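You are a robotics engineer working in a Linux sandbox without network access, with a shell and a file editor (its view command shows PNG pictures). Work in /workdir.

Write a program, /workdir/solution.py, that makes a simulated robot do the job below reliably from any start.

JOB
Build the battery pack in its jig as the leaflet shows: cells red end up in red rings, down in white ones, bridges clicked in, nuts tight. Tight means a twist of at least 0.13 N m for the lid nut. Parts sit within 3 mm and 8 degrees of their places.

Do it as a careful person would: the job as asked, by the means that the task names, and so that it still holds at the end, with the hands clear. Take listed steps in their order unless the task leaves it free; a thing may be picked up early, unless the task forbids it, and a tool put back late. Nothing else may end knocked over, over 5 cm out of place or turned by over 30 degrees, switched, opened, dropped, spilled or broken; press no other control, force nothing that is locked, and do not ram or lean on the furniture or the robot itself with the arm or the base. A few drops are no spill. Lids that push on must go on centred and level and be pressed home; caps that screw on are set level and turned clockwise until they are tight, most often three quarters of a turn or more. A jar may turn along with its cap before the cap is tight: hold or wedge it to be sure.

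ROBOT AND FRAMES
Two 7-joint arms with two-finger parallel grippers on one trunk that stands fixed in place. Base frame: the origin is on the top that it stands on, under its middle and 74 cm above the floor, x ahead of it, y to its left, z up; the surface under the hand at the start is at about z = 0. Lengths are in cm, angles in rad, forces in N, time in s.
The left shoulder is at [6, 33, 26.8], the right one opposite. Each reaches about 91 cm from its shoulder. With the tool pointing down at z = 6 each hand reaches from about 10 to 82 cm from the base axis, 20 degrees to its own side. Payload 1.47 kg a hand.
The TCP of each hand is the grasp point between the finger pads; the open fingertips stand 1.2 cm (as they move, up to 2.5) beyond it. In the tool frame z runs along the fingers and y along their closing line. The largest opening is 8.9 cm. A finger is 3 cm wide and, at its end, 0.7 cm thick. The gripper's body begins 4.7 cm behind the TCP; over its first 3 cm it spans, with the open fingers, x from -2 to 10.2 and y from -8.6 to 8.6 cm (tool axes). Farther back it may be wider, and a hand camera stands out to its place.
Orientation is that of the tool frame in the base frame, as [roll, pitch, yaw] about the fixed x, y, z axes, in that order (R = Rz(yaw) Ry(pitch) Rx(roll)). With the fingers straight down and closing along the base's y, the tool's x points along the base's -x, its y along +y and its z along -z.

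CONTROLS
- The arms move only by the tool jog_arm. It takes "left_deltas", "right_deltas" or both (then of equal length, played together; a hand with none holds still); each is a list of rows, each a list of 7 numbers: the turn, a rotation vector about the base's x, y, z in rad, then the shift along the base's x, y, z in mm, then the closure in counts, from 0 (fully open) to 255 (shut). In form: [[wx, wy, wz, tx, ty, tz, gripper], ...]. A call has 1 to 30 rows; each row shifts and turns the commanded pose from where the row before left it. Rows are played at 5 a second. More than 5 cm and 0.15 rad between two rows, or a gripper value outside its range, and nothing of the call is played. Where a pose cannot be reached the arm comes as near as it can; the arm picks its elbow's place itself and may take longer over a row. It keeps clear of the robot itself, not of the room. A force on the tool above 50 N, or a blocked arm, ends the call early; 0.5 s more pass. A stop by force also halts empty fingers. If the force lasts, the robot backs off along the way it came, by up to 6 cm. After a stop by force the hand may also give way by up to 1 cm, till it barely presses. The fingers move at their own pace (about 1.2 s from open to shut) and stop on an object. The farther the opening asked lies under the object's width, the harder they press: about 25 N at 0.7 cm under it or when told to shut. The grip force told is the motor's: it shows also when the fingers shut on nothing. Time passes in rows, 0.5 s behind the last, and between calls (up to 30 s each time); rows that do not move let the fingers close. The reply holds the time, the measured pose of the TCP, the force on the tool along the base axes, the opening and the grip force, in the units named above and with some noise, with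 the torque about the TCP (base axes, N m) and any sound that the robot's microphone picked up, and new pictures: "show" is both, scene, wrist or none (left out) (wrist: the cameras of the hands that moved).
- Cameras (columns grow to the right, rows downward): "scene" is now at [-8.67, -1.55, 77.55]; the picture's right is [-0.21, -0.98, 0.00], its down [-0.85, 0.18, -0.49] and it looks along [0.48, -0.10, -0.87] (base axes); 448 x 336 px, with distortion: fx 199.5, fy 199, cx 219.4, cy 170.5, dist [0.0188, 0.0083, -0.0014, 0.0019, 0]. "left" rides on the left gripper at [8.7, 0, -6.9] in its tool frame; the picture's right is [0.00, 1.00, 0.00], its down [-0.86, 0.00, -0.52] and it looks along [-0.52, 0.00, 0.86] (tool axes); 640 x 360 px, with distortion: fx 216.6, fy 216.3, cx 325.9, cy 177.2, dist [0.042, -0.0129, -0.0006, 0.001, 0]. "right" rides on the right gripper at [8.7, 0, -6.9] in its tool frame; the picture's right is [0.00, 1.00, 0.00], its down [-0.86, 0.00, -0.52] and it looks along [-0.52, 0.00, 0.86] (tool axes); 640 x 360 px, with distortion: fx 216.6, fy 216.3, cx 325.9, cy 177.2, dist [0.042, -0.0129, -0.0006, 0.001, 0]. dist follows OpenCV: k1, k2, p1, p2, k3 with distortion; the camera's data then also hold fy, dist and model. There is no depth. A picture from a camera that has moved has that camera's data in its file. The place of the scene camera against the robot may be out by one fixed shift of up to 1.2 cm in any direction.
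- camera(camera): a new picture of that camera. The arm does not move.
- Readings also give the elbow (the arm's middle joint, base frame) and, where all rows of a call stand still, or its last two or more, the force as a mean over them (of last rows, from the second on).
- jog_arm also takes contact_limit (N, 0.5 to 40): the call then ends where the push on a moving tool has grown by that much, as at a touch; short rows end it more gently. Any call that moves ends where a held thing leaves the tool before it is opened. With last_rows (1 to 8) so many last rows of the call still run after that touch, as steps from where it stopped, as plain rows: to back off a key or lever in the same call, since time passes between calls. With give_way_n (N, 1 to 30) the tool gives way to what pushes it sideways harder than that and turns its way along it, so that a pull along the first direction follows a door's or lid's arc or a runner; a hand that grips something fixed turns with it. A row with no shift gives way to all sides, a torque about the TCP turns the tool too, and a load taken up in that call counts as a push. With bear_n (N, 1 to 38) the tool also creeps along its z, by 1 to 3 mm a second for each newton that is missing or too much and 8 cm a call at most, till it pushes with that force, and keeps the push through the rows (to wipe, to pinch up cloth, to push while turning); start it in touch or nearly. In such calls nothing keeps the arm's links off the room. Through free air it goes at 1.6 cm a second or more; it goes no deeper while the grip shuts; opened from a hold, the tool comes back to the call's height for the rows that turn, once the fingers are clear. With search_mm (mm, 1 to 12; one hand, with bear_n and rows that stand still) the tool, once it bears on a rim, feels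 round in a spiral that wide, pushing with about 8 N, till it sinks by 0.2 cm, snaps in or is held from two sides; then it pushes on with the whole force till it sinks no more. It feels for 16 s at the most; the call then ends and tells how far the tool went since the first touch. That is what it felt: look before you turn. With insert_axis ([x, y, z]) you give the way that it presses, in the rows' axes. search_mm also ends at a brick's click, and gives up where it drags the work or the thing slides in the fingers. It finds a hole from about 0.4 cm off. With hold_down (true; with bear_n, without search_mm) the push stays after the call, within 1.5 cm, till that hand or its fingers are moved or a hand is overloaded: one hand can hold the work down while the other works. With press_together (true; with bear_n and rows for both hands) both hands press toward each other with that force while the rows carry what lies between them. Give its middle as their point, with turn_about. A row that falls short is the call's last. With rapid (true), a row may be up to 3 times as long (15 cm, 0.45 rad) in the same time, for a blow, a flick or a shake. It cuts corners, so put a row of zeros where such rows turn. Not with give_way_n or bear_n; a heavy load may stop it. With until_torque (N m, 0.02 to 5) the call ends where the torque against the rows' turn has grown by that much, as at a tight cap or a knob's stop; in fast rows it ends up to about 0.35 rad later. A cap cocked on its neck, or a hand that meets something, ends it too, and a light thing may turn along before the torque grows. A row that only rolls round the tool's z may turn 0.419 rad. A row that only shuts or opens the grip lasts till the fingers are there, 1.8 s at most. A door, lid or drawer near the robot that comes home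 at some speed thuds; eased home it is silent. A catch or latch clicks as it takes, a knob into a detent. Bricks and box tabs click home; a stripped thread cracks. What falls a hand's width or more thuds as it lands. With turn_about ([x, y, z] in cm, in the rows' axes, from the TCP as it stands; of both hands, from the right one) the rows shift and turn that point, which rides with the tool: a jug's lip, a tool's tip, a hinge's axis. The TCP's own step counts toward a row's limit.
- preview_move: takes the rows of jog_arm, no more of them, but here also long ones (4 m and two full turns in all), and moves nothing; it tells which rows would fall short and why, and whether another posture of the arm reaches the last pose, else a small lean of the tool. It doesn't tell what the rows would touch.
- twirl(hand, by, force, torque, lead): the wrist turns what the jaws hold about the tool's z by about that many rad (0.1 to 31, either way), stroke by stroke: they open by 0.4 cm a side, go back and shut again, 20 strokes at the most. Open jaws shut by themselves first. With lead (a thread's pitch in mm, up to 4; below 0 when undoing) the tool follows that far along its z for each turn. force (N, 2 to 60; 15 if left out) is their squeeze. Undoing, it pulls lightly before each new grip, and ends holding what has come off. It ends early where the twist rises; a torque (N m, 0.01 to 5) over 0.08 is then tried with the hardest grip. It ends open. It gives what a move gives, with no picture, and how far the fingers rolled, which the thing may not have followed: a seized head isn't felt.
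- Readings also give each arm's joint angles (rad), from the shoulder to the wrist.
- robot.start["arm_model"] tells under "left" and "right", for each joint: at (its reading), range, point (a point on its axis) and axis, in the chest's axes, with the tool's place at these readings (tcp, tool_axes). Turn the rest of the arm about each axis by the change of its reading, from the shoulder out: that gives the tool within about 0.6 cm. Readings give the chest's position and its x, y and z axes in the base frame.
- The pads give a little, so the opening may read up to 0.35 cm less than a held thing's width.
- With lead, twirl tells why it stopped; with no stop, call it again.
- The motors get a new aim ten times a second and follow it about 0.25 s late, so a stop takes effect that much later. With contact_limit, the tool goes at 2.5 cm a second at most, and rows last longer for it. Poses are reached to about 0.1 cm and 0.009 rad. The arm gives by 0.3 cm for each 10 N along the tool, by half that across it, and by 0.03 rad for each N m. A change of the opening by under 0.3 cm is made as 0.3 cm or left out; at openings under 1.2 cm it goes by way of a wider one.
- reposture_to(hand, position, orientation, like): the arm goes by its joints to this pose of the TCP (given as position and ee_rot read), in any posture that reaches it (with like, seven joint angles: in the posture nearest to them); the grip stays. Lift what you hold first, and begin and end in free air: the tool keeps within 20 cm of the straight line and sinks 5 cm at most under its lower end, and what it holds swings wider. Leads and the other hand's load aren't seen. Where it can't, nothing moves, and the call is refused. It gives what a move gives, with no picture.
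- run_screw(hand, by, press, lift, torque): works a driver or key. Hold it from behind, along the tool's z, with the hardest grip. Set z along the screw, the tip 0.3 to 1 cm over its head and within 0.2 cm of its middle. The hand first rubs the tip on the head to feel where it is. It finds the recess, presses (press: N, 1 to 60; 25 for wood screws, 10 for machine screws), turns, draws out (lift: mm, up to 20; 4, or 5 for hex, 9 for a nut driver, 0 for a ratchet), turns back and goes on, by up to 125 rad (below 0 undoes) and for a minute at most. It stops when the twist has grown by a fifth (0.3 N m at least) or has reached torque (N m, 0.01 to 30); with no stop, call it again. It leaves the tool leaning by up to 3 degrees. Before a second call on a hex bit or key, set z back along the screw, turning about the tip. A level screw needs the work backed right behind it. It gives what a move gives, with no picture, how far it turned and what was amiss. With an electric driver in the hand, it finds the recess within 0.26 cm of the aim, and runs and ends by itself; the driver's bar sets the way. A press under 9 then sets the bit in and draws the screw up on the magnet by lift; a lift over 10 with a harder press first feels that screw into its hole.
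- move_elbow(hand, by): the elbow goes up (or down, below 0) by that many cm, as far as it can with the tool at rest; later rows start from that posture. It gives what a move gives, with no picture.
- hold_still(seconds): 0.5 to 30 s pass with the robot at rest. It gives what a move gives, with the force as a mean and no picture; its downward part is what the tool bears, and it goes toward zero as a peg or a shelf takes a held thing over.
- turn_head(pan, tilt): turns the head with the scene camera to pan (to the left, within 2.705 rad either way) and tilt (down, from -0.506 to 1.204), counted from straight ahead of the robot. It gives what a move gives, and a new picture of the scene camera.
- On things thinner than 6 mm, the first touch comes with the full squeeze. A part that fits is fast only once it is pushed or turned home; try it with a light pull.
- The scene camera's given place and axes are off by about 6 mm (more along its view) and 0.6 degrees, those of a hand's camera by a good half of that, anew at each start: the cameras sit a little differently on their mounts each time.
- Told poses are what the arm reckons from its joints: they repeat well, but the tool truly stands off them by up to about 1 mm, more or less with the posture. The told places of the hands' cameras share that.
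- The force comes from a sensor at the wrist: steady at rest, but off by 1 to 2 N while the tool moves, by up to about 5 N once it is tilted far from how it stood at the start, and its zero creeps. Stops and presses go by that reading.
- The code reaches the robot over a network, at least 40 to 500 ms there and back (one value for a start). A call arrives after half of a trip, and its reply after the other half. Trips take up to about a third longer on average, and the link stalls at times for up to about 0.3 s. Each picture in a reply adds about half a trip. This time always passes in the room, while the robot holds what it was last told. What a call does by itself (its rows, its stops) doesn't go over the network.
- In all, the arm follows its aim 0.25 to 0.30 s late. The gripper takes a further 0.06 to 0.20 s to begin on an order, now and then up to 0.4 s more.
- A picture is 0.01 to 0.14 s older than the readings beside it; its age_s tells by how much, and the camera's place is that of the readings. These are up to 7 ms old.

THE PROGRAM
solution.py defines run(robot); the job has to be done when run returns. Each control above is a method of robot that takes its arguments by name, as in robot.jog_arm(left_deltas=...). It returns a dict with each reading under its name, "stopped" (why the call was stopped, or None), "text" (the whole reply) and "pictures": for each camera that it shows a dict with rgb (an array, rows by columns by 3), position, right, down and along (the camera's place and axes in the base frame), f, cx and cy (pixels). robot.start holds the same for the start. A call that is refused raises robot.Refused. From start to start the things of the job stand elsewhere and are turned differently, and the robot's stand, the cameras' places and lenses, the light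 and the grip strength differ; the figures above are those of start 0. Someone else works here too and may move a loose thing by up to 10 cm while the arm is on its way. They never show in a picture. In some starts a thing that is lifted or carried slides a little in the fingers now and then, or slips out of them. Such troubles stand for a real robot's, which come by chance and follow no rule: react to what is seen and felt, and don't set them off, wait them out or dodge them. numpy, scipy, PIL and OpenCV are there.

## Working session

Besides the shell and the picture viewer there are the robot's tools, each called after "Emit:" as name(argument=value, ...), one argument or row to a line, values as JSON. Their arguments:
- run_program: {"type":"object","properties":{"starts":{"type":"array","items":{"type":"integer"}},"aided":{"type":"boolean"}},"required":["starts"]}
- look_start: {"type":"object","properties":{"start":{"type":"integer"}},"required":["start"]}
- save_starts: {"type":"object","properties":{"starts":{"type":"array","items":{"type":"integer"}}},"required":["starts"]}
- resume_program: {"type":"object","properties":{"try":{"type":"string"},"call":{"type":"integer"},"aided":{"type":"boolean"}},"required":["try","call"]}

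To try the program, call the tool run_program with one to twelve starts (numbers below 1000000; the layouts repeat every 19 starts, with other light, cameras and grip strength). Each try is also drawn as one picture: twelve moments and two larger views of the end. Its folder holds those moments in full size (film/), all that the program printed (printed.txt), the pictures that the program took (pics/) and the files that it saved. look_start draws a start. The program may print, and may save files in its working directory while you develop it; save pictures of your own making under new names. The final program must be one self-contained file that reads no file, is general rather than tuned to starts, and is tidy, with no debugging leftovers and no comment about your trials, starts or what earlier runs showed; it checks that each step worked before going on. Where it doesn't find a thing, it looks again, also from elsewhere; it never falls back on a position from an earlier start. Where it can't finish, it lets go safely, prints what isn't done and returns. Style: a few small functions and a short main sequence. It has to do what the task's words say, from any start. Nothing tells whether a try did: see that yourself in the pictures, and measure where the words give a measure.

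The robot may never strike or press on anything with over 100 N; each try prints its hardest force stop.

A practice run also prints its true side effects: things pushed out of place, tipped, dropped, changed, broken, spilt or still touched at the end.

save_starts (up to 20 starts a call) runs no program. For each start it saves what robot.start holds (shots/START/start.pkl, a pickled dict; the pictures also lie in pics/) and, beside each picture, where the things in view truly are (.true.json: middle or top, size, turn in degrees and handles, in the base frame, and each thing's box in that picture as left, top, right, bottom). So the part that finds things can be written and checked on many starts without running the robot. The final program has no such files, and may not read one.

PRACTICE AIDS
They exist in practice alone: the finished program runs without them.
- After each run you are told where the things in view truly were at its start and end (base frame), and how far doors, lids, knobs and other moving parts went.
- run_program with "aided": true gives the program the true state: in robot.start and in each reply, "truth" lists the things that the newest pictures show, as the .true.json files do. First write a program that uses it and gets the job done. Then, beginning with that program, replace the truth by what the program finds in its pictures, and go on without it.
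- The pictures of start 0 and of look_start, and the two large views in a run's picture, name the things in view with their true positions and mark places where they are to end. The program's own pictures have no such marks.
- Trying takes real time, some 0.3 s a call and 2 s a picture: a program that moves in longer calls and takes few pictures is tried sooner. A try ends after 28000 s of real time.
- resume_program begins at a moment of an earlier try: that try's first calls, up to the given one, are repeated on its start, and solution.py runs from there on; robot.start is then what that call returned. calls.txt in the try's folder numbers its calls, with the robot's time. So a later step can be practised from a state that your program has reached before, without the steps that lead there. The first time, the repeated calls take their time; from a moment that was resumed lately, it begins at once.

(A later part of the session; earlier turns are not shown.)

```bash
cd /workdir && cat src/10_geometry.py src/20_things.py src/25_kinds.py
```

```text
"""Builds the battery pack: cells, upper holder, bridges, board, lid and nuts.

Lengths are in cm, angles in rad, forces in N. A pose is a 4 x 4 matrix.
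"""
import collections
import contextlib
import functools
import itertools

import cv2
import numpy as np
from scipy.spatial import cKDTree
from scipy.spatial.transform import Rotation

# ---------------------------------------------------------------- geometry

X, Y, Z = np.eye(3)
DOWN = np.diag([-1.0, 1.0, -1.0])


def rot(vector):
    return cv2.Rodrigues(np.asarray(vector, float))[0]


def rotvec(matrix):
    return Rotation.from_matrix(matrix).as_rotvec()


def pose(turn=np.eye(3), place=(0, 0, 0)):
    result = np.eye(4)
    result[:3, :3], result[:3, 3] = turn, place
    return result


def shift(vector):
    return pose(place=vector)


def inv(frame):
    return pose(frame[:3, :3].T, -frame[:3, :3].T @ frame[:3, 3])


def apply(frame, points):
    return np.asarray(points, float) @ frame[:3, :3].T + frame[:3, 3]


def spin(yaw):
    return pose(rot(Z * yaw))


def raised(frame, height):
    return shift(Z * height) @ frame


def offset(a, b):
    """How far two poses lie apart, and by what angle."""
    return norm((a - b)[:3, 3]), norm(rotvec(a[:3, :3] @ b[:3, :3].T))


def near(a, b, distance, turn):
    return bool(np.less(offset(a, b), (distance, turn)).all())


def nudged(frame, step, pivot):
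    """The frame turned by step[3:] about the pivot and shifted by step[:3]."""
    turn = rot(step[3:])
    return pose(turn, pivot - turn @ pivot + step[:3]) @ frame


def dot(a, b):
    return np.einsum("...i,...i", a, b)


def norm(vectors):
    return np.sqrt(dot(vectors, vectors))


def unit(vectors):
    return vectors / np.maximum(norm(vectors), 1e-9)[..., None]


def angle(a, b):
    return float(np.arccos(np.clip(unit(a) @ unit(b), -1, 1)))


def heading(vector):
    return float(np.arctan2(vector[1], vector[0]))


def circle(count):
    angles = np.arange(count) * 2 * np.pi / count
    return np.c_[np.cos(angles), np.sin(angles), np.zeros(count)]


def block(colour, half_x, half_y, low, high, x=0.0, y=0.0, corner=0.0):
    return colour, x, y, half_x, half_y, corner, low, high


def disc(colour, radius, low, high, x=0.0, y=0.0):
    return block(colour, radius, radius, low, high, x, y, radius)


def beyond_outline(x, y, half_x, half_y, corner):
    """How far points lie outside a rounded rectangle round the origin."""
    x, y = abs(x) - half_x + corner, abs(y) - half_y + corner
    return np.hypot(np.maximum(x, 0), np.maximum(y, 0)) + np.minimum(np.maximum(x, y), 0) - corner


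def outline(x, y, half_x, half_y, corner, spacing):
    """Points round a rounded rectangle, and the tangents there."""
    inner = np.array([half_x - corner, half_y - corner, 0])
    count = 4 * max(3 if inner.max() < 0.01 else 1, round(corner * np.pi / 2 / spacing))
    normals = circle(count) @ rot(Z * np.pi / count).T
    points = [np.sign(normals) * inner + corner * normals] if corner else []
    tangents = [np.cross(Z, normals)] if corner else []
    for normal in np.round(circle(4)):
        along = np.cross(Z, normal)
        half = abs(along @ inner)
        steps = max(0, round(2 * half / spacing))
        stops = ((np.arange(steps) + 0.5) / max(steps, 1) * 2 - 1) * half
        points.append(normal * (abs(normal @ inner) + corner) + np.outer(stops, along))
        tangents.append(np.tile(along, (steps, 1)))
    return np.vstack(points) + [x, y, 0], np.vstack(tangents)


class Shape:
    """A body made of upright prisms, each of one colour."""

    FACES = np.vstack([circle(16), Z, -Z])

    def __init__(self, *solids, spacing=0.25, ground="unknown"):
        self.solids, self.spacing = solids, spacing
        self.colours = np.array([solid[0] for solid in solids] + [ground])
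        self.dims = np.array([solid[1:] for solid in solids], float)
        x, y, half_x, half_y, corner, low, high = self.dims.T
        self.middles = np.c_[x, y, (low + high) / 2]
        self.halves = np.c_[half_x, half_y, (high - low) / 2]
        self.offsets = self.middles @ self.FACES.T + self.halves @ abs(self.FACES).T
        self.offsets -= np.outer(corner, abs(self.FACES).sum(1) - 1)
        self.low = (self.middles - self.halves).min(0)
        self.high = (self.middles + self.halves).max(0)
        self.middle = (self.low + self.high) / 2
        self.corners = np.vstack([self.middles + self.halves * signs for signs in itertools.product((-1, 1), repeat=3)])
        self.radius = norm(self.high - self.middle)
        self.outlines = [outline(*dims[:5], spacing * max(1, dims[2] / 12)) for dims in self.dims]

    def cast(self, eye, rays):
        """Distance, solid and face where each ray first meets the body, from 2 cm on (inf, -1 for a miss)."""
        sight = self.middles - eye
        ray, solid = np.nonzero(dot(sight, sight) - (rays @ sight.T) ** 2 < dot(self.halves, self.halves))
        slope = (rays @ self.FACES.T + 1e-9).astype("f4")[ray]
        reach = (self.offsets - self.FACES @ eye).astype("f4")[solid] / slope
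        entries = np.where(slope < 0, reach, -np.inf)
        entry = entries.max(1)
        hits = np.flatnonzero((entry > 2) & (entry < np.where(slope > 0, reach, np.inf).min(1)))
        hits = hits[np.argsort(-entry[hits], kind="stable")]
        distances, (solids, faces) = np.full(len(rays), np.inf), np.full((2, len(rays)), -1)
        distances[ray[hits]], solids[ray[hits]], faces[ray[hits]] = entry[hits], solid[hits], entries[hits].argmax(1)
        return distances, solids, faces

    def rims(self, eye):
        """Points, tangents and solids of the lines that each solid turns to the eye."""
        found = []
        for index, (dims, (points, tangents)) in enumerate(zip(self.dims, self.outlines)):
            low, high = dims[5:]
            facing = dot(tangents[:, 1::-1] * [1, -1], (eye - points)[:, :2]) > 0
            levels = [(high, facing | (eye[2] > high)), (low, facing | (eye[2] < low))][:1 + (high - low > 0.03)]
            lines = [(points[seen] + Z * level, tangents[seen]) for level, seen in levels]
            heights = np.arange(low + self.spacing / 2, high, self.spacing)
            if len(heights) and facing.any():
                around = np.sign(RIM) * (self.halves[index] - dims[4]) + dims[4] * RIM + [*dims[:2], 0]
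                sight = around[:, 0] - eye[0] + 1j * (around[:, 1] - eye[1])
                bearing = np.angle(sight * np.conj(sight.mean()))
                for point in around[[bearing.argmin(), bearing.argmax()]]:
                    lines.append((point + np.outer(heights, Z), np.tile(Z, (len(heights), 1))))
            found += [(points, tangents, np.full(len(points), index)) for points, tangents in lines]
        return [np.concatenate(column) for column in zip(*found)]

    def distance(self, points):
        """How far the nearest of the points stays from the body; below zero if it is inside."""
        x, y, z = points.T.astype("f4")[:, None] - self.middles.T.astype("f4")[..., None]
        half_x, half_y, half_z, corner = np.c_[self.halves, self.dims[:, 4]].T.astype("f4")[..., None]
        return float(np.maximum(beyond_outline(x, y, half_x, half_y, corner), abs(z) - half_z).min(initial=9.0))

    def placed(self, frame):
        """The solids as they stand at a pose that is square to the axes."""
        middles, halves = apply(frame, self.middles), self.halves @ abs(frame[:3, :3]).T
        corners = self.dims[:, 4] * abs(frame[2, 2])
        return [block(colour, half_x, half_y, z - half_z, z + half_z, x, y, corner) for colour, corner, (x, y, z),
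                (half_x, half_y, half_z) in zip(self.colours, corners, middles, halves)]

    @functools.cache
    def skin(self, spacing):
        """Points spread over the body's surface."""
        found = []
        for x, y, half_x, half_y, corner, low, high in self.dims[self.halves[:, 2] > 0.015]:
            ring = outline(x, y, half_x, half_y, corner, spacing)[0]
            found += [ring + Z * level for level in np.linspace(low, high, int((high - low) / spacing) + 2)]
            for scale in np.arange(0, 1, spacing / min(half_x, half_y)):
                found += [(ring - [x, y, 0]) * scale + [x, y, level] for level in (low, high)]
        points = np.vstack(found)
        return points[np.unique(np.round(points / spacing * 1.5), axis=0, return_index=True)[1]]


RIM = circle(96) @ rot(Z * np.pi / 96).T


# ---------------------------------------------------------------- the things of the job

COLOURS = dict(                  # of faces that look up, against the plate's grey
    orange=(1.57, 0.85, 0.39), blue=(0.46, 0.73, 1.17), brass=(1.3, 1.06, 0.62), teal=(0.48, 0.95, 0.91),
    red=(1.3, 0.54, 0.52), dark=(0.42, 0.41, 0.42), white=(1.46, 1.39, 1.3), yellow=(1.36, 1.1, 0.33),
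    board=(0.29, 0.51, 0.75), mat=(0.62, 0.83, 1.07), plate=(1, 1, 1),
    **dict.fromkeys(("copper", "steel", "unknown"), (np.nan,) * 3))

PLATE = 0.8                      # top of the jig's plate
ROD_TOP, RING_TOP = 10.7, 1.68   # in the pack's frame: x along the pack, z up from the plate
ENDS = (-5.22, 5.22)
POCKETS = [(x, y) for y in (-1.75, 1.75) for x in (-2.6, 0.0, 2.6)]
CUPS = [(x, y) for y in (-6.2, -0.7) for x in (-12.5, -17.0, -21.5)]


def lower_holder(ring_colours):
    rings = [(disc(colour, 1.26, 1.53, RING_TOP, *pocket), disc("dark", 0.96, RING_TOP, RING_TOP + 0.002, *pocket))
             for pocket, colour in zip(POCKETS, ring_colours)]
    return Shape(block("dark", 4.16, 3.03, 0, 1.53), block("dark", 6.24, 1.22, 0, 1.53),
                 *(disc("unknown", 0.2, 1.53, ROD_TOP, x) for x in ENDS), *itertools.chain(*rings))


PLATE_TOP = block("unknown", 29.93, 11.92, -0.01, 0, corner=0.8)
STANDS = [block("unknown", 0.4, 1.7, 0, 1.0, x, 0.8) for x in (13.2, 20.8)]
JIG = Shape(block("unknown", 6.65, 3.45, 0, 1.0), *(disc("unknown", 1.35, 0, 1.4, *cup) for cup in CUPS), *STANDS)
CELL = Shape(disc("teal", 0.9, 0, 5.35), disc("red", 0.9, 5.35, 6.43), disc("unknown", 0.43, 6.43, 6.5),
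             disc("unknown", 0.8, -0.002, 0))
UPPER = Shape(block("dark", 4.1, 3.0, 0, 1.4), block("dark", 6.2, 1.2, 0, 1.4),
              *(disc("dark", 0.77, 1.4, 2.5, x) for x in ENDS),
              *(disc("unknown", 0.24, 2.5, 2.502, x) for x in ENDS),
              *(disc("unknown", 0.37, 1.4, 1.402, *pocket) for pocket in POCKETS),
              *(disc("unknown", 1.0, -0.002, 0, *pocket) for pocket in POCKETS))
BRIDGE = Shape(block("orange", 2.48, 0.7, 0.58, 1.4, corner=0.2), block("copper", 2.48, 0.7, 0.578, 0.58, corner=0.2),
               block("copper", 2.38, 0.6, 0.4, 0.578, corner=0.3),
               *(disc("steel", 0.38, 0, 0.4, x) for x in (-1.75, 1.75)), spacing=0.2)
BOARD = Shape(block("board", 6.1, 2.0, 0, 0.18, corner=0.3), block("yellow", 1.08, 0.69, 0.18, 2.2, x=1.2, corner=0.15),
              *(disc("unknown", 0.25, z, z + 0.002, x) for x in ENDS for z in (-0.002, 0.18)))
LID = Shape(block("white", 6.33, 2.81, 0.15, 1.4, corner=0.6),
            block("yellow", 1.74, 1.26, 1.4, 1.402, x=-2.0), block("unknown", 1.1, 0.78, 1.4, 1.402, x=1.22, corner=0.2),
            *(disc("unknown", 0.25, 1.4, 1.402, x) for x in ENDS), *(disc("white", 0.6, 0, 0.15, x) for x in ENDS))
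NUT = Shape(disc("blue", 1.08, 0.45, 1.29), disc("brass", 0.7, 0, 0.45),
            disc("unknown", 0.23, 1.29, 1.292), disc("unknown", 0.3, -0.002, 0), spacing=0.15)


def tip_reach(width):
    """How far the fingertips stand beyond the TCP at an opening."""
    return np.sqrt(5.5 ** 2 - (width / 2 - 0.85) ** 2) - 2.96


@functools.cache
def gripper(width):
    """The hand at an opening, in the tool frame."""
    tip, gap = tip_reach(width), width / 2
    fingers = [part for side in (-1, 1) for part in (
        block("dark", 1.5, 0.35, tip - 4.2, tip, y=side * (gap + 0.35)),
        block("dark", 0.95, 0.62, tip - 4.6, tip - 1.0, y=side * (gap + 0.62)),
        block("dark", 1.4, 1.0, tip - 6.0, tip - 4.0, y=side * (gap + 1.1)),
        block("dark", 1.2, 2.2, -8.5, tip - 5.6, y=side * (gap * 0.7 + 3.6)))]
    return Shape(*fingers, block("white", 3.0, 5.5, -10, -4.7, corner=1), block("white", 4.2, 5.5, -28, -9, corner=3),
                 block("dark", 1.5, 2.0, -13.2, -8.3, x=-4.6), block("dark", 3.0, 1.5, -12, -7.5, x=5.5),
                 block("dark", 1.5, 2.6, -10, -5.5, x=8.8))


# ---------------------------------------------------------------- the sorts of parts, and how they can be held

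UP, ROUND, OVER, ASIDE, FLAT = (pose(rot(turn * np.pi)) for turn in (0 * Z, Z, X, X / 2, Y / 2))
SPINS = [spin(step * np.pi / 12) for step in range(24)]
SLIDES = (0, -0.9, 0.9)

Grasp = collections.namedtuple("Grasp", "cost frame width")


def pinches(width, centre, depths, steps, slides=SLIDES, yaws=(0,), cost=0.0, end=UP):
    """Grasps across a width of a part, leaning from its top by up to so many steps of 15 degrees."""
    tilts = np.arange(-steps, steps + 1) * np.pi / 12
    return [Grasp(cost + abs(tilt) + 2 * abs(slide) + 3 * (1 - depth / depths[0]),
                  end @ shift(centre) @ spin(yaw) @ pose(DOWN @ rot(Y * tilt))
                  @ shift([slide, 0, depth - tip_reach(width)]), width)
            for yaw, tilt, slide, depth in itertools.product(yaws, tilts, slides, depths)]


def from_below(width, along, level):
    """Grasps of a part that lies upside down, toward either end, which leave its middle free for the other hand."""
    return [grasp for x in (-along, along)
            for grasp in pinches(width, (x, 0, -level), (0.5, 0.2), 2, (0,), (0, np.pi), cost=6, end=OVER)]


def grounded(shape, frame):
    """The pose moved up or down until the shape just touches the level zero."""
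    return raised(frame, -apply(frame, shape.skin(0.2))[:, 2].min())


class Kind:
    """A sort of part.

    rests: the ways it can lie, each with the colours that then give it away; turns: the turns that leave it the same;
    rim: how far above its seat it may catch.
    """

    def __init__(self, name, count, shape, rests, turns, rim, grasps):
        self.name, self.count, self.shape, self.rim = name, count, shape, rim
        self.rests = [grounded(shape, rest @ shift(-shape.middles[0])) for rest, *_ in rests]
        self.keys = [colours for _, *colours in rests]
        self.turns = np.array(turns)
        self.grasps = sorted(grasps, key=lambda grasp: grasp.cost)


class Part:
    """A loose part, where it was last seen and the views that were taken while it lay there."""

    def __init__(self, kind, frame, views=()):
        self.kind, self.frame, self.views = kind, frame, collections.deque(views, 16)

    @property
    def middle(self):
        return apply(self.frame, self.kind.shape.middle)


CELLS = Kind("cell", 6, CELL, [(rest, "teal", "red") for rest in (UP, OVER, FLAT, inv(FLAT))],
             SPINS, 1.3, [grasp for end in (UP, raised(OVER, 6.5))
                          for grasp in pinches(1.8, (0, 0, 5.2), (1.3, 0.5, -0.1), 6, end=end)])
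UPPERS = Kind("upper holder", 1, UPPER, [(UP, "dark"), (OVER, "dark")], (UP, ROUND), 4.8,
              pinches(6.05, (0, 0, 0.8), (0.55, 0.3), 2) + from_below(6.05, 2.8, 0.6))
BRIDGES = Kind("bridge", 3, BRIDGE, [(rest, "orange") for rest in (UP, OVER, ASIDE, inv(ASIDE))],
               (UP, ROUND), 0.5, pinches(1.4, (0, 0, 1), (0.32, 0.1), 12)
               + pinches(4.96, (0, 0, 1), (0.32, 0.1), 12, yaws=(np.pi / 2,), cost=2)
               + pinches(4.96, (0, 0, 0.4), (0.1,), 2, yaws=(np.pi / 2,), cost=6, end=raised(ASIDE, 1)))
BOARDS = Kind("board", 1, BOARD, [(UP, "board", "yellow"), (ROUND, "board", "yellow"), (OVER, "board")], (UP,), 2.3,
              pinches(1.4, (1.2, 0, 1.4), (0.8, 0.4), 3, yaws=(0, np.pi))
              + pinches(2.2, (1.2, 0, 1.4), (0.8, 0.4), 3, yaws=(-np.pi / 2, np.pi / 2), cost=2)
              + from_below(4.0, 3.2, 0.1))
LIDS = Kind("lid", 1, LID, [(UP, "white", "yellow"), (ROUND, "white", "yellow"), (OVER, "white")], (UP,), 2.1,
            pinches(5.6, (0, 0, 0.8), (0.55, 0.3), 2, yaws=(0, np.pi)) + from_below(5.6, 3.2, 0.6))
NUTS = Kind("nut", 2, NUT, [(UP, "blue"), (OVER, "brass"), (ASIDE, "blue"), (inv(ASIDE), "blue")], SPINS, 0.7,
            pinches(2.18, (0, 0, 0.87), (0.5, 0.25, 0.1), 6)
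            + pinches(1.4, (0, 0, -0.2), (0.15,), 0, slides=(0,), cost=6, end=OVER)
            + pinches(1.4, (0, -1.15, 0), (0.4,), 0, slides=(0,), yaws=(-np.pi / 2, np.pi / 2), cost=6, end=ASIDE))
KINDS = (UPPERS, LIDS, BOARDS, CELLS, BRIDGES, NUTS)
```

```bash
cd /workdir && cat src/40_arms.py src/50_bench.py
```

```text
# ---------------------------------------------------------------- the arms

OPEN = 8.89
CRUISE = 13.5                    # what passes above this height clears all that stands on the table
MARGIN = 2.0                     # that the robot keeps between its arms
EYE, GAZE = np.array([8.7, 0, -6.9]), np.array([-0.24, 0, 0.97])    # the hand camera and its freest direction
MAST = np.array([[0, 0, 2, 5.5], [4, 0, 8, 4.5], *np.linspace([0, 0, 12, 2.5], [-16, 0, 75, 2.5], 12)])


class Trouble(Exception):
    """A step did not work."""


def gaps(balls, others):
    """The narrowest gap between two sets of balls, each ball as x, y, z and radius."""
    apart = norm(balls[..., :, None, :3] - others[..., None, :, :3])
    return (apart - balls[..., :, None, 3] - others[..., None, :, 3]).min((-1, -2))


class Chain:
    """An arm's kinematics, for many postures at once."""

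    def __init__(self, model, chest):
        self.at, (self.lows, self.highs) = np.array(model["at"]), np.array(model["range"]).T
        self.points = points = apply(chest, model["point"])
        self.axes = axes = unit(np.array(model["axis"]) @ chest[:3, :3].T)
        self.tool = chest @ pose(rot(rotvec(np.array(model["tool_axes"]).T)), model["tcp"])
        back = axes[4] * np.sign(axes[4] @ (points[3] - points[4]))
        hand = [((0, 0, -14), 5.5), ((0, -3, -7), 4), ((0, 3, -7), 4), ((8.8, 0, -7.5), 2.8), ((0, 0, 0), 2.5)]
        balls = [*((0, points[0] * [1, 1, share], 5.5) for share in (0.1, 0.35, 0.6)),
                 *((0, points[0] + side * axes[1], 5.3) for side in (-5.5, 0, 5.5)),
                 *((2, points[1] + share * (points[2] - points[1]), 6) for share in (0.4, 0.7, 1)),
                 *((3, points[3] + side * axes[3], 5.5) for side in (-4, 4)),
                 *((4, points[4] + length * back, 5.5) for length in (32, 24, 16, 8)),
                 (4, points[4], 6), (6, apply(self.tool, -22 * Z), 5),
                 *((6, apply(self.tool, centre), radius) for centre, radius in hand)]
        self.carriers, self.centres, self.radii = (np.array(column) for column in zip(*balls))

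    def links(self, joints):
        """How each link has moved from the model's posture."""
        turns = ((joints - self.at)[..., None] * self.axes).reshape(-1, 3)
        links = np.tile(np.eye(4), (len(joints), 7, 1, 1))
        links[..., :3, :3] = Rotation.from_rotvec(turns).as_matrix().reshape(-1, 7, 3, 3)
        links[..., :3, 3] = self.points - (links[..., :3, :3] @ self.points[..., None])[..., 0]
        for index in range(1, 7):
            links[:, index] = links[:, index - 1] @ links[:, index]
        return links

    def tools(self, joints):
        return self.links(joints)[:, 6] @ self.tool

    def balls(self, joints):
        """Balls that fill the arm, from its foot to its fingers."""
        links = self.links(joints)[:, self.carriers]
        centres = (links[..., :3, :3] @ self.centres[..., None])[..., 0] + links[..., :3, 3]
        return np.dstack([centres, np.tile(self.radii, (len(joints), 1))])

    def solve(self, goals, joints, rounds, easing=0.0):
        """Postures near the given ones that reach the goals, and which of them do."""
        for index in range(rounds):
            links = self.links(joints)
            tools, axes = links[:, 6] @ self.tool, (links[..., :3, :3] @ self.axes[..., None])[..., 0]
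            points = (links[..., :3, :3] @ self.points[..., None])[..., 0] + links[..., :3, 3]
            miss = np.c_[(goals - tools)[:, :3, 3] / 50, rotvec(goals[:, :3, :3] @ tools[:, :3, :3].swapaxes(1, 2))]
            slopes = np.dstack([np.cross(axes, tools[:, None, :3, 3] - points) / 50, axes])
            ease = -easing * (index < rounds - 3) * joints * [0, 0, 1, 0, 0.4, 0, 0]
            wanted = miss[..., None] - slopes.swapaxes(1, 2) @ ease[..., None]
            step = ease + (slopes @ np.linalg.solve(slopes.swapaxes(1, 2) @ slopes + 1e-4 * np.eye(6), wanted))[..., 0]
            joints = joints + step / np.maximum(abs(step).max(1, keepdims=True) / 0.4, 1)
        return joints, norm(miss) < 0.01

    def postures(self, goals):
        """Postures with the elbow up that reach the goals, and which of them do."""
        wrists = goals[:, :3, 3] - 25 * goals[:, :3, 2] - self.points[0]
        joints = np.tile([0, -0.1, 0, 2.2, 0, 1.0, 0], (len(goals), 1))
        joints[:, 0] = np.arctan2(wrists[:, 1], wrists[:, 0]) * self.axes[0, 2]
        left = self.tools(joints)[:, :3, :3].swapaxes(1, 2) @ goals[:, :3, :3]
        turn = np.arctan2(left[:, 1, 0] - left[:, 0, 1], left[:, 0, 0] + left[:, 1, 1])
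        joints[:, 6] = turn * np.sign(self.axes[6] @ self.tool[:3, 2])
        joints, reached = self.solve(goals, joints, 16, easing=0.7)
        joints[:, 6] = (joints[:, 6] + np.pi) % (2 * np.pi) - np.pi
        return joints, reached

    def strain(self, joints, others):
        """How awkward each posture is: inf where a joint is at its end or the arm would meet something."""
        balls = self.balls(joints)
        play = np.minimum(joints - self.lows, self.highs - joints)
        room = np.minimum.reduce([gaps(balls[:, 15:], balls[:, :8]), gaps(balls[:, 6:], others),
                                  (balls[:, 6:18, 2] - balls[:, 6:18, 3]).min(1) - 8])
        strain = 3 * np.exp(-play / 0.12).sum(1) + 3 * np.exp(-np.maximum(room, 0) / 1.5)
        elbow, wrist = balls[:, 9:11, :3].mean(1) - self.points[0], balls[:, 15, :3] - self.points[0]
        strain += ((elbow * unit(np.cross(Z, wrist))).sum(1) / 14) ** 2 + 0.2 * joints[:, 4] ** 2
        strain += 2 * np.maximum(0, -0.6 - joints[:, 1]) ** 2 + 3 * np.maximum(0, 0.7 - joints[:, 3])
        return np.where((play.min(1) > 0.07) & (room > 0), strain, np.inf)


class Arm:
    """One arm with its hand and camera. Both arms share the dict of the latest readings."""

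    def __init__(self, robot, side, readings):
        self.robot, self.side, self.readings = robot, side, readings
        chest = pose(np.array(readings["chest axes"]).T, readings["chest position"])
        self.chain = Chain(readings["arm_model"][side], chest)
        self.outward = np.sign(self.chain.points[0, 1])
        self.mount, self.grey = np.eye(4), None
        self.closure = 0
        self.other = None
        self.load = None         # the held part, with its pose in the tool frame
        self.source = None       # the pose from which that part was taken
        self.shunned = []        # tool poses at which something went wrong
        self.parked = False
        self.heard = ""

    def read(self, name):
        return np.array(self.readings[f"{self.side}_{name}"])

    @property
    def tool(self):
        return pose(Rotation.from_euler("xyz", self.read("ee_rot")).as_matrix(), self.read("position"))

    @property
    def joints(self):
        return self.read("joint angles")[None]

    @property
    def width(self):
        return float(self.read("gripper_width"))

    @property
    def hand(self):
        return gripper(round(self.width, 1))

    @property
    def held(self):
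        """The pose of the part in the hand."""
        return self.tool @ self.load.frame

    @property
    def rest(self):
        """A posture out of the other arm's way."""
        swing = (1.0 if self.outward > 0 else -0.25) * self.chain.axes[0, 2]
        return np.array([[swing, -0.3, 0, 1.85, 0, 1.6, np.clip(self.joints[0, 6], -2, 2)]])

    def hull(self):
        """Points on the hand and its load, in the tool frame."""
        load = [apply(self.load.frame, self.load.kind.shape.corners)] if self.load else []
        return np.vstack([gripper(OPEN).corners, gripper(1.0).corners, *load])

    def call(self, control, **arguments):
        try:
            reply = getattr(self.robot, control)(**arguments)
        except self.robot.Refused as refusal:
            raise Trouble(f"{control} was refused: {refusal}") from refusal
        self.readings.update({"pictures": {}, **reply})
        self.heard += "".join(line for line in reply["text"].splitlines() if line.startswith("heard"))
        self.parked = False
        return reply

    def play(self, steps, show="none", **options):
        """Plays steps of turn and shift. Tells why they were stopped, if they were."""
        rows = [[*map(float, step * np.repeat([1, 10], 3)), self.closure] for step in steps]
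        while rows:
            deltas, rows = {f"{self.side}_deltas": rows[:30]}, rows[30:]
            stopped = self.call("jog_arm", **deltas, show="none" if rows else show, **options)["stopped"]
            if stopped:
                return stopped
        return None

    def glide(self, *frames, pace=4.0, **options):
        """Moves the tool through poses in straight lines, by at most pace cm a row."""
        steps = []
        for last, frame in zip((self.tool, *frames), frames):
            step = np.r_[rotvec(frame[:3, :3] @ last[:3, :3].T), (frame - last)[:3, 3]]
            count = int(max(norm(step[:3]) / 0.145, norm(step[3:]) / pace)) + 1
            steps += [step / count] * count
        return self.play(steps + [np.zeros(6)], **options)

    def aim_width(self, width):
        """Sets the opening that the next rows ask for; 0 shuts the fingers."""
        self.closure = int(np.clip(round(253.3 * (1 - width / OPEN)), 0, 255)) if width else 255

    def set_width(self, width, **options):
        self.aim_width(width)
        return self.play([np.zeros(6)] * 2, **options)

    def reposture(self, frame, joints):
        turn = Rotation.from_matrix(frame[:3, :3]).as_euler("xyz")
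        return self.call("reposture_to", hand=self.side, position=frame[:3, 3].tolist(), orientation=turn.tolist(),
                         like=joints.tolist())["stopped"]


# ---------------------------------------------------------------- the bench, and moving and looking over it

GRAIN = 0.25                     # of the maps of the table


class Bench:
    """The arms and what is known of the table: the jig, the pack with what is built into it, and what lies loose."""

    def __init__(self, robot):
        readings = dict(robot.start)
        self.arms = left, right = [Arm(robot, side, readings) for side in ("left", "right")]
        left.other, right.other = right, left
        self.jig = self.pack = shift((28, 0, PLATE)) @ spin(-np.pi / 2)     # where to look first
        self.stack = None
        self.built, self.parts = [], []
        self.lost = []           # parts that could not be had where they were thought to be

    def ground(self, points):
        """Height of the table under points, with room kept round the leaflet, the bag, the mast and the walls."""
        along, ahead, _ = np.moveaxis(apply(inv(self.jig), points), -1, 0)
        height = np.where((abs(along) < 30) & (abs(ahead) < 12), PLATE, 0.0)
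        for _, x, y, half_x, half_y, _, _, high in STANDS:
            height = np.where((abs(along - x) < half_x) & (abs(ahead - y) < half_y), PLATE + high, height)
        height = np.where((abs(along) < 33) & (ahead > 16.5), np.minimum((ahead - 14.5) * 1.4, 28), height)
        height = np.where((along > 38) & (abs(ahead - 4) < 14), 13, height)
        height = np.where((points[..., 0] < -4) | (norm(points[..., :2]) < 6), 3, height)
        return np.where((along > 63) | (ahead > 38), 40, height)

    def floor(self, ceiling):
        """A function that gives the height of what could bear something at points, if it is under the ceiling."""
        def cells(points):
            return tuple(np.moveaxis(np.clip(points[..., :2] / GRAIN + 300.5, 0, 599).astype(int), -1, 0))

        tops, obstacles = np.zeros((600, 600), "f4"), self.obstacles()
        np.maximum.at(tops, cells(obstacles), obstacles[:, 2])
        for operation in (cv2.MORPH_CLOSE, cv2.MORPH_OPEN):
            tops = cv2.morphologyEx(tops, operation, np.ones((3, 3)))
        tops *= tops < ceiling
        return lambda points: np.maximum(self.ground(points), tops[cells(points)])

    def surroundings(self, arm, others=None):
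        """Balls that an arm has to keep off: the mast, the wall to the right and the other arm, as in a posture."""
        balls = arm.other.chain.balls(arm.other.joints if others is None else others)[0]
        balls[:, 3] += MARGIN + 1.5 * (np.arange(len(balls)) < 9)
        return np.vstack([MAST, [*apply(self.jig, (1059, 0, 30)), 1000], balls])

    def bodies(self, without=None):
        fixed = [(JIG, self.jig), (self.stack, self.pack)] if self.stack else []
        return fixed + [(part.kind.shape, part.frame) for part in self.parts if part is not without]

    def obstacles(self, without=None):
        return np.vstack([apply(frame, shape.skin(0.3)) for shape, frame in self.bodies(without)])

    def lose(self, part):
        self.parts.remove(part)
        self.lost.append(part)

    def loose(self, kind):
        return [part for part in self.parts if part.kind is kind]

    def missing(self, kind):
        return kind.count - self.built.count(kind) - len(self.loose(kind))


def check(stopped):
    if stopped:
        raise Trouble(stopped)


def aloft(bench, arm, frame, extra=0.0):
    """The pose raised until the hand and its load clear everything on the table."""
    points = apply(frame, arm.hull())
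    return raised(frame, max((np.maximum(bench.ground(points) + 3, CRUISE) + extra - points[:, 2]).max(), 0))


def route(bench, arm, goal):
    """Poses up, across and over the goal, the posture there, and whether the arm follows them with ease."""
    start, end = aloft(bench, arm, arm.tool), aloft(bench, arm, goal)
    first = arm.chain.solve(start[None], arm.joints, 10, easing=0.5)[0][0]
    (last,), (reached,) = arm.chain.postures(end[None])
    if not reached:
        raise Trouble("a pose is out of reach")
    between = arm.chain.tools(np.linspace(first, last, int(abs(last - first).max() / 0.28) + 2))[1:-1]
    between[:, 0, 3] = np.minimum(between[:, 0, 3], bench.jig[0, 3] + 16)
    frames = [start, *(aloft(bench, arm, frame) for frame in between), end]
    postures = [arm.joints]
    for frame in (*frames, goal):
        postures.append(arm.chain.solve(frame[None], postures[-1], 4)[0])
    others = bench.surroundings(arm)
    strains = arm.chain.strain(np.vstack(postures[2:]), others)
    best = arm.chain.strain(arm.chain.postures(goal[None])[0], others)[0]
    return frames, last, np.isfinite(strains).all() and strains[-1] < best + 2


def travel(bench, arm, goal, **options):
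    """Takes the tool up, over everything and down to the goal."""
    arm.shunned.append(goal)
    frames, posture, easy = route(bench, arm, goal)
    if not easy:
        check(arm.glide(aloft(bench, arm, frames[0], 5)))
        check(arm.reposture(aloft(bench, arm, frames[-1], 5), posture))
        frames = frames[-1:]
    check(arm.glide(frames[0], *frames, frames[-1], goal, **options))
    if not near(arm.tool, goal, 0.6, 0.06):
        check(arm.glide(goal, **options))
    if not near(arm.tool, goal, 0.6, 0.06):
        raise Trouble("the arm fell short of a pose")
    arm.shunned.pop()


def park(bench, arm):
    if not arm.parked:
        rest = arm.rest
        travel(bench, arm, arm.chain.tools(rest)[0])
        if abs(arm.joints - rest)[0, 0] > 0.25:
            check(arm.reposture(arm.tool, rest[0]))
        arm.parked = True


def strains(bench, arm, tools):
    """How awkward it is for the arm to reach each tool pose with the other one parked, and the wrist's angles."""
    joints, reached = arm.chain.postures(tools)
    costs = arm.chain.strain(joints, bench.surroundings(arm, arm.other.rest))
    apart = ((tools - np.reshape(arm.shunned, (-1, 1, 4, 4))) ** 2).sum(2) * [2, 2, 2, 0.01]
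    costs = costs * (1 + np.exp(-apart[..., 3]).sum(0)) + 3 * np.exp(-apart.sum(2)).sum(0)
    return np.where(reached, costs, np.inf), joints[:, 6]


def vantage(bench, arm, target, distance, yaw):
    """The cost of an easy tool pose that views the target from about that distance and side, and the pose."""
    choices = list(itertools.product((0, -0.4, 0.4, -0.8, 0.8, -1.6, 1.6), (0.15, -0.1, 0.4, -0.35, 0.6)))
    frames = []
    for swing, tilt in choices:
        turn = rot(Z * (yaw + swing)) @ DOWN @ rot(Y * tilt)
        frames.append(aloft(bench, arm, pose(turn, target - turn @ (EYE + distance * GAZE))))
    costs = strains(bench, arm, np.array(frames))[0] + abs(np.array(choices) - [0, 0.15]) @ [4, 4]
    return costs.min(), frames[costs.argmin()]


def picture(bench, arm):
    """The view of the arm's camera, from the last reply if that has one."""
    pictures = arm.readings["pictures"]
    if arm.side not in pictures:
        pictures = arm.call("camera", camera=arm.side)["pictures"]
    view = View(pictures[arm.side], arm.mount, arm.grey)
    view.hand = [(arm.hand, arm.tool)]
    view.scene = bench.bodies()
    view.balance(apply(bench.jig, np.mgrid[-29:30, -11:12, 0:1].reshape(3, -1).T))
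    arm.grey = view.grey
    for part in bench.parts:
        part.views.append(view)
    return view


def look(bench, arms, target, distance, yaw):
    """A view of the target by whichever of the arms gets one more easily."""
    (cost, frame), arm = min(((vantage(bench, arm, target, distance, yaw), arm) for arm in arms),
                             key=lambda choice: choice[0][0] + 3 * choice[1].parked)
    if np.isinf(cost):
        raise Trouble("there is no view of a place")
    park(bench, arm.other)
    arm.aim_width(OPEN)
    travel(bench, arm, frame, show="wrist")
    return picture(bench, arm)


def glimpses(bench, sights):
    """Views of targets, each from a distance and a side, but for those that cannot be had."""
    for sight in sights:
        with contextlib.suppress(Trouble):
            yield look(bench, bench.arms, *sight)
```

```bash
cd /workdir && cat src/60_finding.py src/70_planning.py
```

```text
# ---------------------------------------------------------------- finding things

SURE = 0.3                       # the least merit of a fit that counts


def stencil(solids, yaw):
    """A filter that answers to the outline of some solids from above, at a turn."""
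    dims = np.array([solid[1:6] for solid in solids])
    reach = int((norm(abs(dims[:, :2]) + dims[:, 2:4]).max() + 1) / GRAIN)
    spots = np.mgrid[-reach:reach + 1, -reach:reach + 1].transpose(1, 2, 0) * GRAIN @ rot(Z * yaw)[:2, :2]
    beyond = np.min([beyond_outline(spots[..., 0] - x, spots[..., 1] - y, *size) for x, y, *size in dims], 0)
    inside, round_it = beyond < 0, (beyond > 0.3) & (beyond < 1)
    return (inside / inside.sum() - 0.7 * round_it / round_it.sum()).astype("f4")


def guesses(bench, views, kind, count, middle, reach, ceiling=0):
    """Rough poses at which the views show a kind's colours, for each way it can lie on what is under the ceiling."""
    spots = np.mgrid[-reach[0]:reach[0]:GRAIN, -reach[1]:reach[1]:GRAIN, 0:1][..., 0].transpose(1, 2, 0)
    spots += middle
    ground = bench.ground(spots)
    overhang = np.ones([int(1.3 * kind.shape.high[0] / GRAIN)] * 2)
    spots[..., 2] = cv2.dilate(np.where(ground < 2, bench.floor(ceiling)(spots), 0), overhang)
    layers = {colour: [view.unexplained(colour) for view in views] for colour in set(sum(kind.keys, []))}

    @functools.cache
    def heat(colour, height):
        total = sum(cv2.remap(layer, view.project(spots + Z * height).astype("f4"), None, cv2.INTER_LINEAR)
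                    for view, layer in zip(views, layers[colour]))
        return total[..., 0] / (total[..., 1] + 0.3) * (ground < 2)

    found = []
    for rest, colours in zip(kind.rests, kind.keys):
        keys = [[solid for solid in kind.shape.placed(rest) if solid[0] == colour] for colour in colours]
        heats = [heat(colour, round(max(high - 0.2, low) if high - low < 2.5 else (low + high) / 2, 1))
                 for (colour, *_, low, high), *_ in keys]
        half_x, half_y = keys[0][0][3:5]
        yaws = np.arange(12 if abs(half_x - half_y) > 0.1 else 1) * np.pi / 12
        scores = np.array([np.mean([cv2.filter2D(layer, -1, stencil(key, yaw)) for key, layer in zip(keys, heats)], 0)
                           for yaw in yaws])
        for _ in range(count):
            turn, row, column = np.unravel_index(scores.argmax(), scores.shape)
            found.append((scores.max(), shift(spots[row, column]) @ spin(yaws[turn]) @ rest))
            scores[:, norm(spots - spots[row, column]) < 0.5 + max(half_x, half_y) * 0.6] = 0
    return [frame for score, frame in found if score > 0.15]


def find_pack(bench, view):
    """Finds the lower holder by its rings, which are all bright in red light. Tells whether it did."""
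    holder = lower_holder(["unknown"] * 6)
    spots = np.mgrid[-4:4.1:0.2, -3:3.1:0.2].transpose(1, 2, 0)
    radii = norm(spots[:, :, None] - POCKETS).min(2)
    pattern = (np.exp(-((radii - 1.12) / 0.25) ** 2) + 0.4 * (radii < 0.45)).astype("f4")
    spots = np.mgrid[-30:30:0.2, -20:20:0.2, RING_TOP:2][..., 0].transpose(1, 2, 0)
    matches = []
    for yaw in np.arange(-0.6, 0.61, 0.1):
        frame = bench.pack @ spin(yaw)
        scores = cv2.matchTemplate(view.colour_at(view.project(apply(frame, spots)))[..., 0], pattern,
                                   cv2.TM_CCOEFF_NORMED)
        row, column = np.unravel_index(scores.argmax(), scores.shape)
        matches.append((scores.max(), frame @ shift(spots[row + 20, column + 15] * [1, 1, 0])))
    score, frame = max(matches, key=lambda match: match[0])
    if score > 0.3:
        bench.jig = bench.pack = fit(holder, [view], frame, (0.3, 0.3, 0, 0, 0, 0.1), (3, 2))[0]
    return score > 0.3


def ring_colours(views, pack):
    """The colour of each pocket's ring."""
    rings = apply(pack, [circle(24) * 1.12 + [x, y, RING_TOP] for x, y in POCKETS])
    redness = np.median([tone(view.colour_at(view.project(rings)))[..., 0] for view in views], (0, 2))
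    return ["red" if value > 0.27 else "white" for value in redness]


def calibrate(bench, arm, views):
    """Finds how the camera sits on the hand, and the pack's exact pose, from views all round. Tells if it did."""
    def place(numbers):
        mount = arm.mount @ pose(rot(numbers[3:6]), numbers[:3])
        return bench.pack @ shift([*numbers[6:8], 0]) @ spin(numbers[8]), [view.told @ mount for view in views]

    for view in views:
        view.scene = []
    for solids, reaches in (((), (10, 5)), (bench.stack.solids, (3, 2, 2))):
        shape = Shape(PLATE_TOP, *solids, ground="mat")
        numbers, support = adjust(shape, views, place, [0.4] * 3 + [0.006] * 3 + [0.5, 0.5, 0.03], reaches)
        bench.jig = bench.pack = place(numbers)[0]
        arm.mount = arm.mount @ pose(rot(numbers[3:6]), numbers[:3])
    return support > 0.5


def best_views(views, shape, frame, count=3):
    """The few views that show most of a posed shape, from as near as can be."""
    points = apply(frame, shape.skin(1.0))
    worth = [view.sees(points, 0).mean() / norm(view.camera[:3, 3] - frame[:3, 3]) for view in views]
    return [views[index] for index in np.argsort(worth)[::-1][:count] if worth[index] > 0.005]


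def settled(bench, kind, frame):
    """The pose in which a part comes to rest if it is laid level where it is, the nearest way up."""
    turn, middle = frame[:3, :3], apply(frame, kind.shape.middle)
    ups = [rest[2, :3] for rest in kind.rests] + [unit(turn[2] * [1, 1, 0])] * (kind in (CELLS, NUTS))
    up = turn @ max(ups, key=lambda up: up @ turn[2])
    turn = rot(unit(np.cross(up, Z)) * angle(up, Z)) @ turn
    points = kind.shape.skin(0.2) - kind.shape.middle
    lowest = (points @ turn[2]).min()
    points = points[points @ turn[2] < max(0, lowest + 0.9)]
    floor = bench.floor(middle[2] + lowest + kind.shape.radius * np.sin(angle(up, Z)) + 0.6)
    for step in (0.1, 0.03, 0.01):
        tips = Rotation.from_rotvec(np.vstack([0 * Z, circle(12) * step])).as_matrix()
        for _ in range(8):
            offsets = points @ (tips @ turn).swapaxes(1, 2)
            heights = (floor(offsets + middle) - offsets[..., 2]).max(1) + 0.02 * step * (np.arange(13) > 0)
            turn, middle[2] = tips[heights.argmin()] @ turn, heights.min()
            if not heights.argmin():
                break
    return pose(turn, middle - turn @ kind.shape.middle)


def uneven(bench, kind, frame):
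    """Whether there is a step or a thing under a posed part, so that it may lie at any slant."""
    points = apply(frame, kind.shape.skin(0.3))
    return np.ptp(bench.floor(points[:, 2].min() + 2)(points[:, None] + circle(6) * 0.4)) > 0.1


def best(fits):
    return max(fits, key=lambda result: result[0])


def slanted(views, shape, frame, reach):
    """Fits a shape at any slant. Gives a merit, less a little for that freedom, and its pose."""
    frame, support = fit(shape, views, frame, (0.4, 0.4, 0.4, 0.25, 0.25, 0.2), (reach, reach // 2 + 1, 3, 2))
    return support * colouring(shape, views, frame) - 0.1, frame


def examine(bench, views, kind, frame, reach):
    """Fits a part within reach pixels of a pose, at rest on the table if it may be. Gives a merit and its pose."""
    views, support = best_views(views, kind.shape, frame), 0.0
    for reaches in ((reach, reach // 2 + 1), (2, 2)) * bool(views):
        frame, support = fit(kind.shape, views, settled(bench, kind, frame), (0.6, 0.6, 0, 0, 0, 0.25), reaches)
    merit = support * colouring(kind.shape, views, frame)
    if 0.08 < merit < (0.75 if uneven(bench, kind, frame) else 0.4):
        return best([(merit, frame), slanted(views, kind.shape, frame, reach)])
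    return merit, frame


def relocate(bench, part):
    """The merit and the pose of a part in its newest view. Earlier views help to tell a slant."""
    kind, newest = part.kind, [part.views[-1]]
    merit, frame = examine(bench, newest, kind, part.frame, 8)
    if merit < 0.75:
        lowest = apply(part.frame, kind.shape.skin(1.0))[:, 2].min()
        starts = guesses(bench, newest, kind, 1, part.middle, (5, 5), lowest + 0.6)
        merit, frame = best([(merit + 0.05, frame), *(examine(bench, newest, kind, start, 8) for start in starts)])
    if merit < (0.85 if uneven(bench, kind, frame) else 0.45):
        views, middle = best_views(part.views, kind.shape, frame), apply(frame, kind.shape.middle)
        starts = [nudged(frame, np.r_[0 * Z, tip], middle) for tip in circle(6) * 0.5]
        fits = [examine(bench, views, kind, frame, 6), *(slanted(views, kind.shape, start, 6) for start in starts)]
        if best(fits)[0] > merit / 2:
            frame = max(best(fits)[1], grounded(kind.shape, best(fits)[1]), key=lambda frame: frame[2, 3])
            frame = fit(kind.shape, newest, frame, (0.3, 0.3, 0, 0, 0, 0.03), (5, 3, 2))[0]
    return merit, frame


def adopt(bench, views, kind, starts):
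    """Adds to the bench the missing parts of a kind that the views show near the given poses."""
    for view in views:
        view.scene = bench.bodies()
    fitted = [examine(bench, views, kind, frame, 6) for frame in starts]
    for merit, frame in sorted(fitted, key=lambda result: -result[0]):
        core = apply(frame, kind.shape.middles[:1])
        apart = all(shape.distance(apply(inv(other), core)) > 0.1 for shape, other in bench.bodies()[1:])
        doubts = sum(norm(part.middle - apply(frame, kind.shape.middle)) < 1.5 for part in bench.lost)
        if bench.missing(kind) and merit > SURE + min(0.1 * doubts, 0.3) and apart:
            bench.parts.append(Part(kind, frame, views))


def spot(bench, views):
    """Adds to the bench all the missing parts that the views show. One that was lost may lie on top of things."""
    if bench.missing(CELLS):
        adopt(bench, views, CELLS, [bench.jig @ shift([*cup, 0]) @ rest for cup in CUPS for rest in CELLS.rests[:2]])
    for kind in KINDS:
        if bench.missing(kind):
            for view in views:
                view.scene = bench.bodies()
            count, middle = bench.missing(kind) + (kind is NUTS), apply(bench.jig, (0, -9, 0))
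            adopt(bench, views, kind, [frame for ceiling in ((0, 3, CRUISE) if bench.lost else (0,))
                                       for frame in guesses(bench, views, kind, count, middle, (28, 50), ceiling)])


def search(bench, kinds):
    """Looks all over the table, until no part of these kinds is missing."""
    places = [(-20, -14, np.pi), (-26, 3, 0), (0, -20, np.pi), (0, 7, 0), (26, 3, 0), (20, -14, np.pi), (-42, -6, 0)]
    sights = ((apply(bench.jig, (x, y, 0)), 30, yaw) for x, y, yaw in places if any(map(bench.missing, kinds)))
    views = []
    for view in glimpses(bench, sights):
        views.append(view)
        spot(bench, views[-3:])


def survey(bench):
    """Finds the pack, calibrates both hand cameras on it and finds the parts. Gives the rings' colours."""
    for step in ((0, 0, 0), (-14, 0, 0), (14, 0, 0), (0, 10, 0)):
        view = look(bench, bench.arms[1:], apply(bench.jig, step), 40, 0)
        if find_pack(bench, view):
            break
    else:
        raise Trouble("the lower holder was not found")
    bench.stack, views = lower_holder(ring_colours([view], bench.pack)), []
    for arm in bench.arms[::-1]:
        side = arm.outward
        for distance in (27, 33):
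            own = [look(bench, [arm], apply(bench.jig, (side * x, y, 0)), distance, side * yaw)
                   for x, y, yaw in ((-8, 0, 0), (-2, -7, np.pi / 2), (-8, -2, np.pi))]
            if calibrate(bench, arm, own):
                break
        views += own
    colours = ring_colours(views, bench.pack)
    bench.stack = lower_holder(colours)
    spot(bench, views)
    search(bench, KINDS)
    return colours


# ---------------------------------------------------------------- choosing grasps

WIDE, NARROW = 1.1, 0.5          # by how much the fingers open round a part to take it, and to let it go

Move = collections.namedtuple("Move", "cost arm part turn grasp goal")


def crowding(bench, tool, width, play, obstacles):
    """The cost of how near the hand comes to the table and the obstacles: inf where it would touch."""
    tips = np.mgrid[-1.5:1.6:0.5, -1:2:2, 1:2].reshape(3, -1).T * [1, (width + play) / 2 + 0.7, tip_reach(width)]
    points = apply(tool, np.vstack([gripper(width).corners, tips]))
    room = (points[:, 2] - bench.ground(points)).min()
    if room > 0.12:
        points = apply(inv(tool), obstacles)
        points = points[(points[:, 2] < 3.5) & (norm(points[:, :2]) < 12)]
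        room = min(room, gripper(round(width + play, 1)).distance(points))
    return 2.5 * np.exp(-room / 0.25) if room > 0.12 else np.inf


def leaning(tools):
    """The cost of each tool pose's lean from straight down."""
    return np.where(tools[:, 2, 2] < -0.25, 4 * (1 + tools[:, 2, 2]), np.inf)


def efforts(bench, arms, tools, width, play, obstacles):
    """For each arm and tool pose, the cost of getting there and the wrist's angle."""
    costs, wrists = np.tile(leaning(tools), (len(arms), 1)), np.zeros((len(arms), len(tools)))
    for index in np.flatnonzero(np.isfinite(costs[0])):
        costs[:, index] += crowding(bench, tools[index], width, play, obstacles)
    free = np.isfinite(costs[0])
    for row, arm in enumerate(arms if free.any() else ()):
        over = np.array([aloft(bench, arm, tool) for tool in tools[free]])
        strain, wrist = (found.reshape(2, -1) for found in strains(bench, arm, np.vstack([tools[free], over])))
        costs[row, free] += strain.mean(0)
        wrists[row, free] = wrist[0]
    return costs, wrists


def plan(bench, parts, goals, grasps):
    """The easiest move that carries one of the parts to one of the goals by one of the grasps, or None."""
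    moves = [Move(np.inf, *[None] * 5)]
    obstacles = {part: bench.obstacles(part) for part in parts}
    for grasp, part in itertools.product(grasps, parts):
        starts, ends = part.frame @ part.kind.turns @ grasp.frame, goals @ grasp.frame
        if grasp.cost + leaning(starts).min() + leaning(ends).min() >= moves[-1].cost - 1:
            continue
        takes, before = efforts(bench, bench.arms, starts, grasp.width, WIDE, obstacles[part])
        if np.isfinite(takes).any():
            puts, after = efforts(bench, bench.arms, ends, grasp.width, NARROW, obstacles[part])
            takes += [[arm.parked] + 0.15 * abs(wrists - arm.joints[0, 6]) for arm, wrists in zip(bench.arms, before)]
            costs = grasp.cost + takes[..., None] + puts[:, None] + 0.2 * abs(before[..., None] - after[:, None])
            side, turn, goal = np.unravel_index(costs.argmin(), costs.shape)
            if costs.min() < moves[-1].cost:
                moves.append(Move(costs.min(), bench.arms[side], part, part.kind.turns[turn], grasp, goals[goal]))
    return moves[-1] if len(moves) > 1 else None


def berths(bench, kind, rest, without=None):
    """Poses, turned every way, at a few free and flat places where a part can be set down."""
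    radius = norm(apply(rest, kind.shape.corners)[:, :2] - apply(rest, kind.shape.middle)[:2]).max()
    spots = apply(bench.jig, np.mgrid[-27:28:3, -18:10:1.5, 0:1].reshape(3, -1).T)
    heights = bench.ground(spots[:, None] + np.vstack([circle(24) * (radius + 0.6), circle(24) * radius / 2]))
    room = cKDTree(bench.obstacles(without)[:, :2]).query(spots[:, :2])[0]
    worth = np.minimum(room, radius + 7) - 0.12 * norm(spots[:, :2] - [30, 0]) - np.maximum(22 - spots[:, 0], 0)
    worth[(np.ptp(heights, axis=1) > 0) | (room < radius + 0.6)] = -np.inf
    found = []
    for _ in range(3):
        best = worth.argmax()
        place = [*spots[best, :2], heights[best, 0]]
        found += [shift(place) @ turn @ shift(apply(rest, kind.shape.middle) * [-1, -1, 0]) @ rest
                  for turn in SPINS[::2] if np.isfinite(worth[best])]
        worth[norm(spots - spots[best]) < 9] = -np.inf
    return np.array(found).reshape(-1, 4, 4)


def meeting(bench, giver, given, taken):
    """The cost and the pose of a part at which two hands can hold it in the air by these two grasps."""
    across = unit(given[:3, 2] - taken[:3, 2])
    down = unit(np.cross(np.cross(across, given[:3, 2] + taken[:3, 2] - 0.01 * given[:3, 0]), across))
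    basis = np.array([np.cross(across, down), across, down]) * [[giver.outward], [-giver.outward], [-1]]
    frames = np.array([pose(rot(Z * yaw) @ rot(Y * roll) @ basis, (ahead, 0, 27))
                       for yaw in (0, -0.4, 0.4) for roll in np.arange(-3, 3, 0.5) for ahead in (34, 44)])
    costs, postures = 0, []
    for arm, grasp in ((giver, given), (giver.other, taken)):
        joints, reached = arm.chain.postures(frames @ grasp)
        costs += np.where(reached, arm.chain.strain(joints, bench.surroundings(arm, arm.other.rest)), np.inf)
        postures.append(arm.chain.balls(joints))
    room = np.minimum(gaps(postures[0][:, :18], postures[1]), gaps(postures[0], postures[1][:, :18]))
    costs[room < MARGIN + 0.5] = np.inf
    return costs.min(), frames[costs.argmin()]


def plan_handover(bench, part, rest):
    """A move that carries a part into the air, and the grasp by which the other hand can set it down so."""
    kind, obstacles, takes, plans = part.kind, bench.obstacles(part), [], []
    for grasp in kind.grasps:
        costs = efforts(bench, bench.arms, part.frame @ kind.turns @ grasp.frame, grasp.width, WIDE, obstacles)[0]
        takes += [Move(grasp.cost + row.min(), arm, part, kind.turns[row.argmin()], grasp, None)
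                  for arm, row in zip(bench.arms, costs) if np.isfinite(row.min())]
    upright = [grasp for grasp in kind.grasps if (rest @ grasp.frame)[2, 2] < -0.99 and grasp.cost < 2.5]
    pairs = itertools.product(takes, upright, kind.turns[::max(1, len(kind.turns) // 8)])
    for take, grasp, turn in sorted(pairs, key=lambda pair: pair[0].cost + pair[1].cost):
        between = inv(take.grasp.frame) @ turn @ grasp.frame
        points = apply(between, gripper(round(grasp.width + WIDE, 1)).skin(0.6))
        room = gripper(round(take.grasp.width + NARROW, 1)).distance(points)
        if room > 0.35 and len(plans) < 10:
            cost, frame = meeting(bench, take.arm, take.grasp.frame, turn @ grasp.frame)
            if np.isfinite(cost):
                plans.append((take._replace(cost=take.cost + grasp.cost + cost + 1 / room, goal=frame),
                              grasp._replace(frame=turn @ grasp.frame)))
    return min(plans, key=lambda choice: choice[0].cost, default=(None, None))
```

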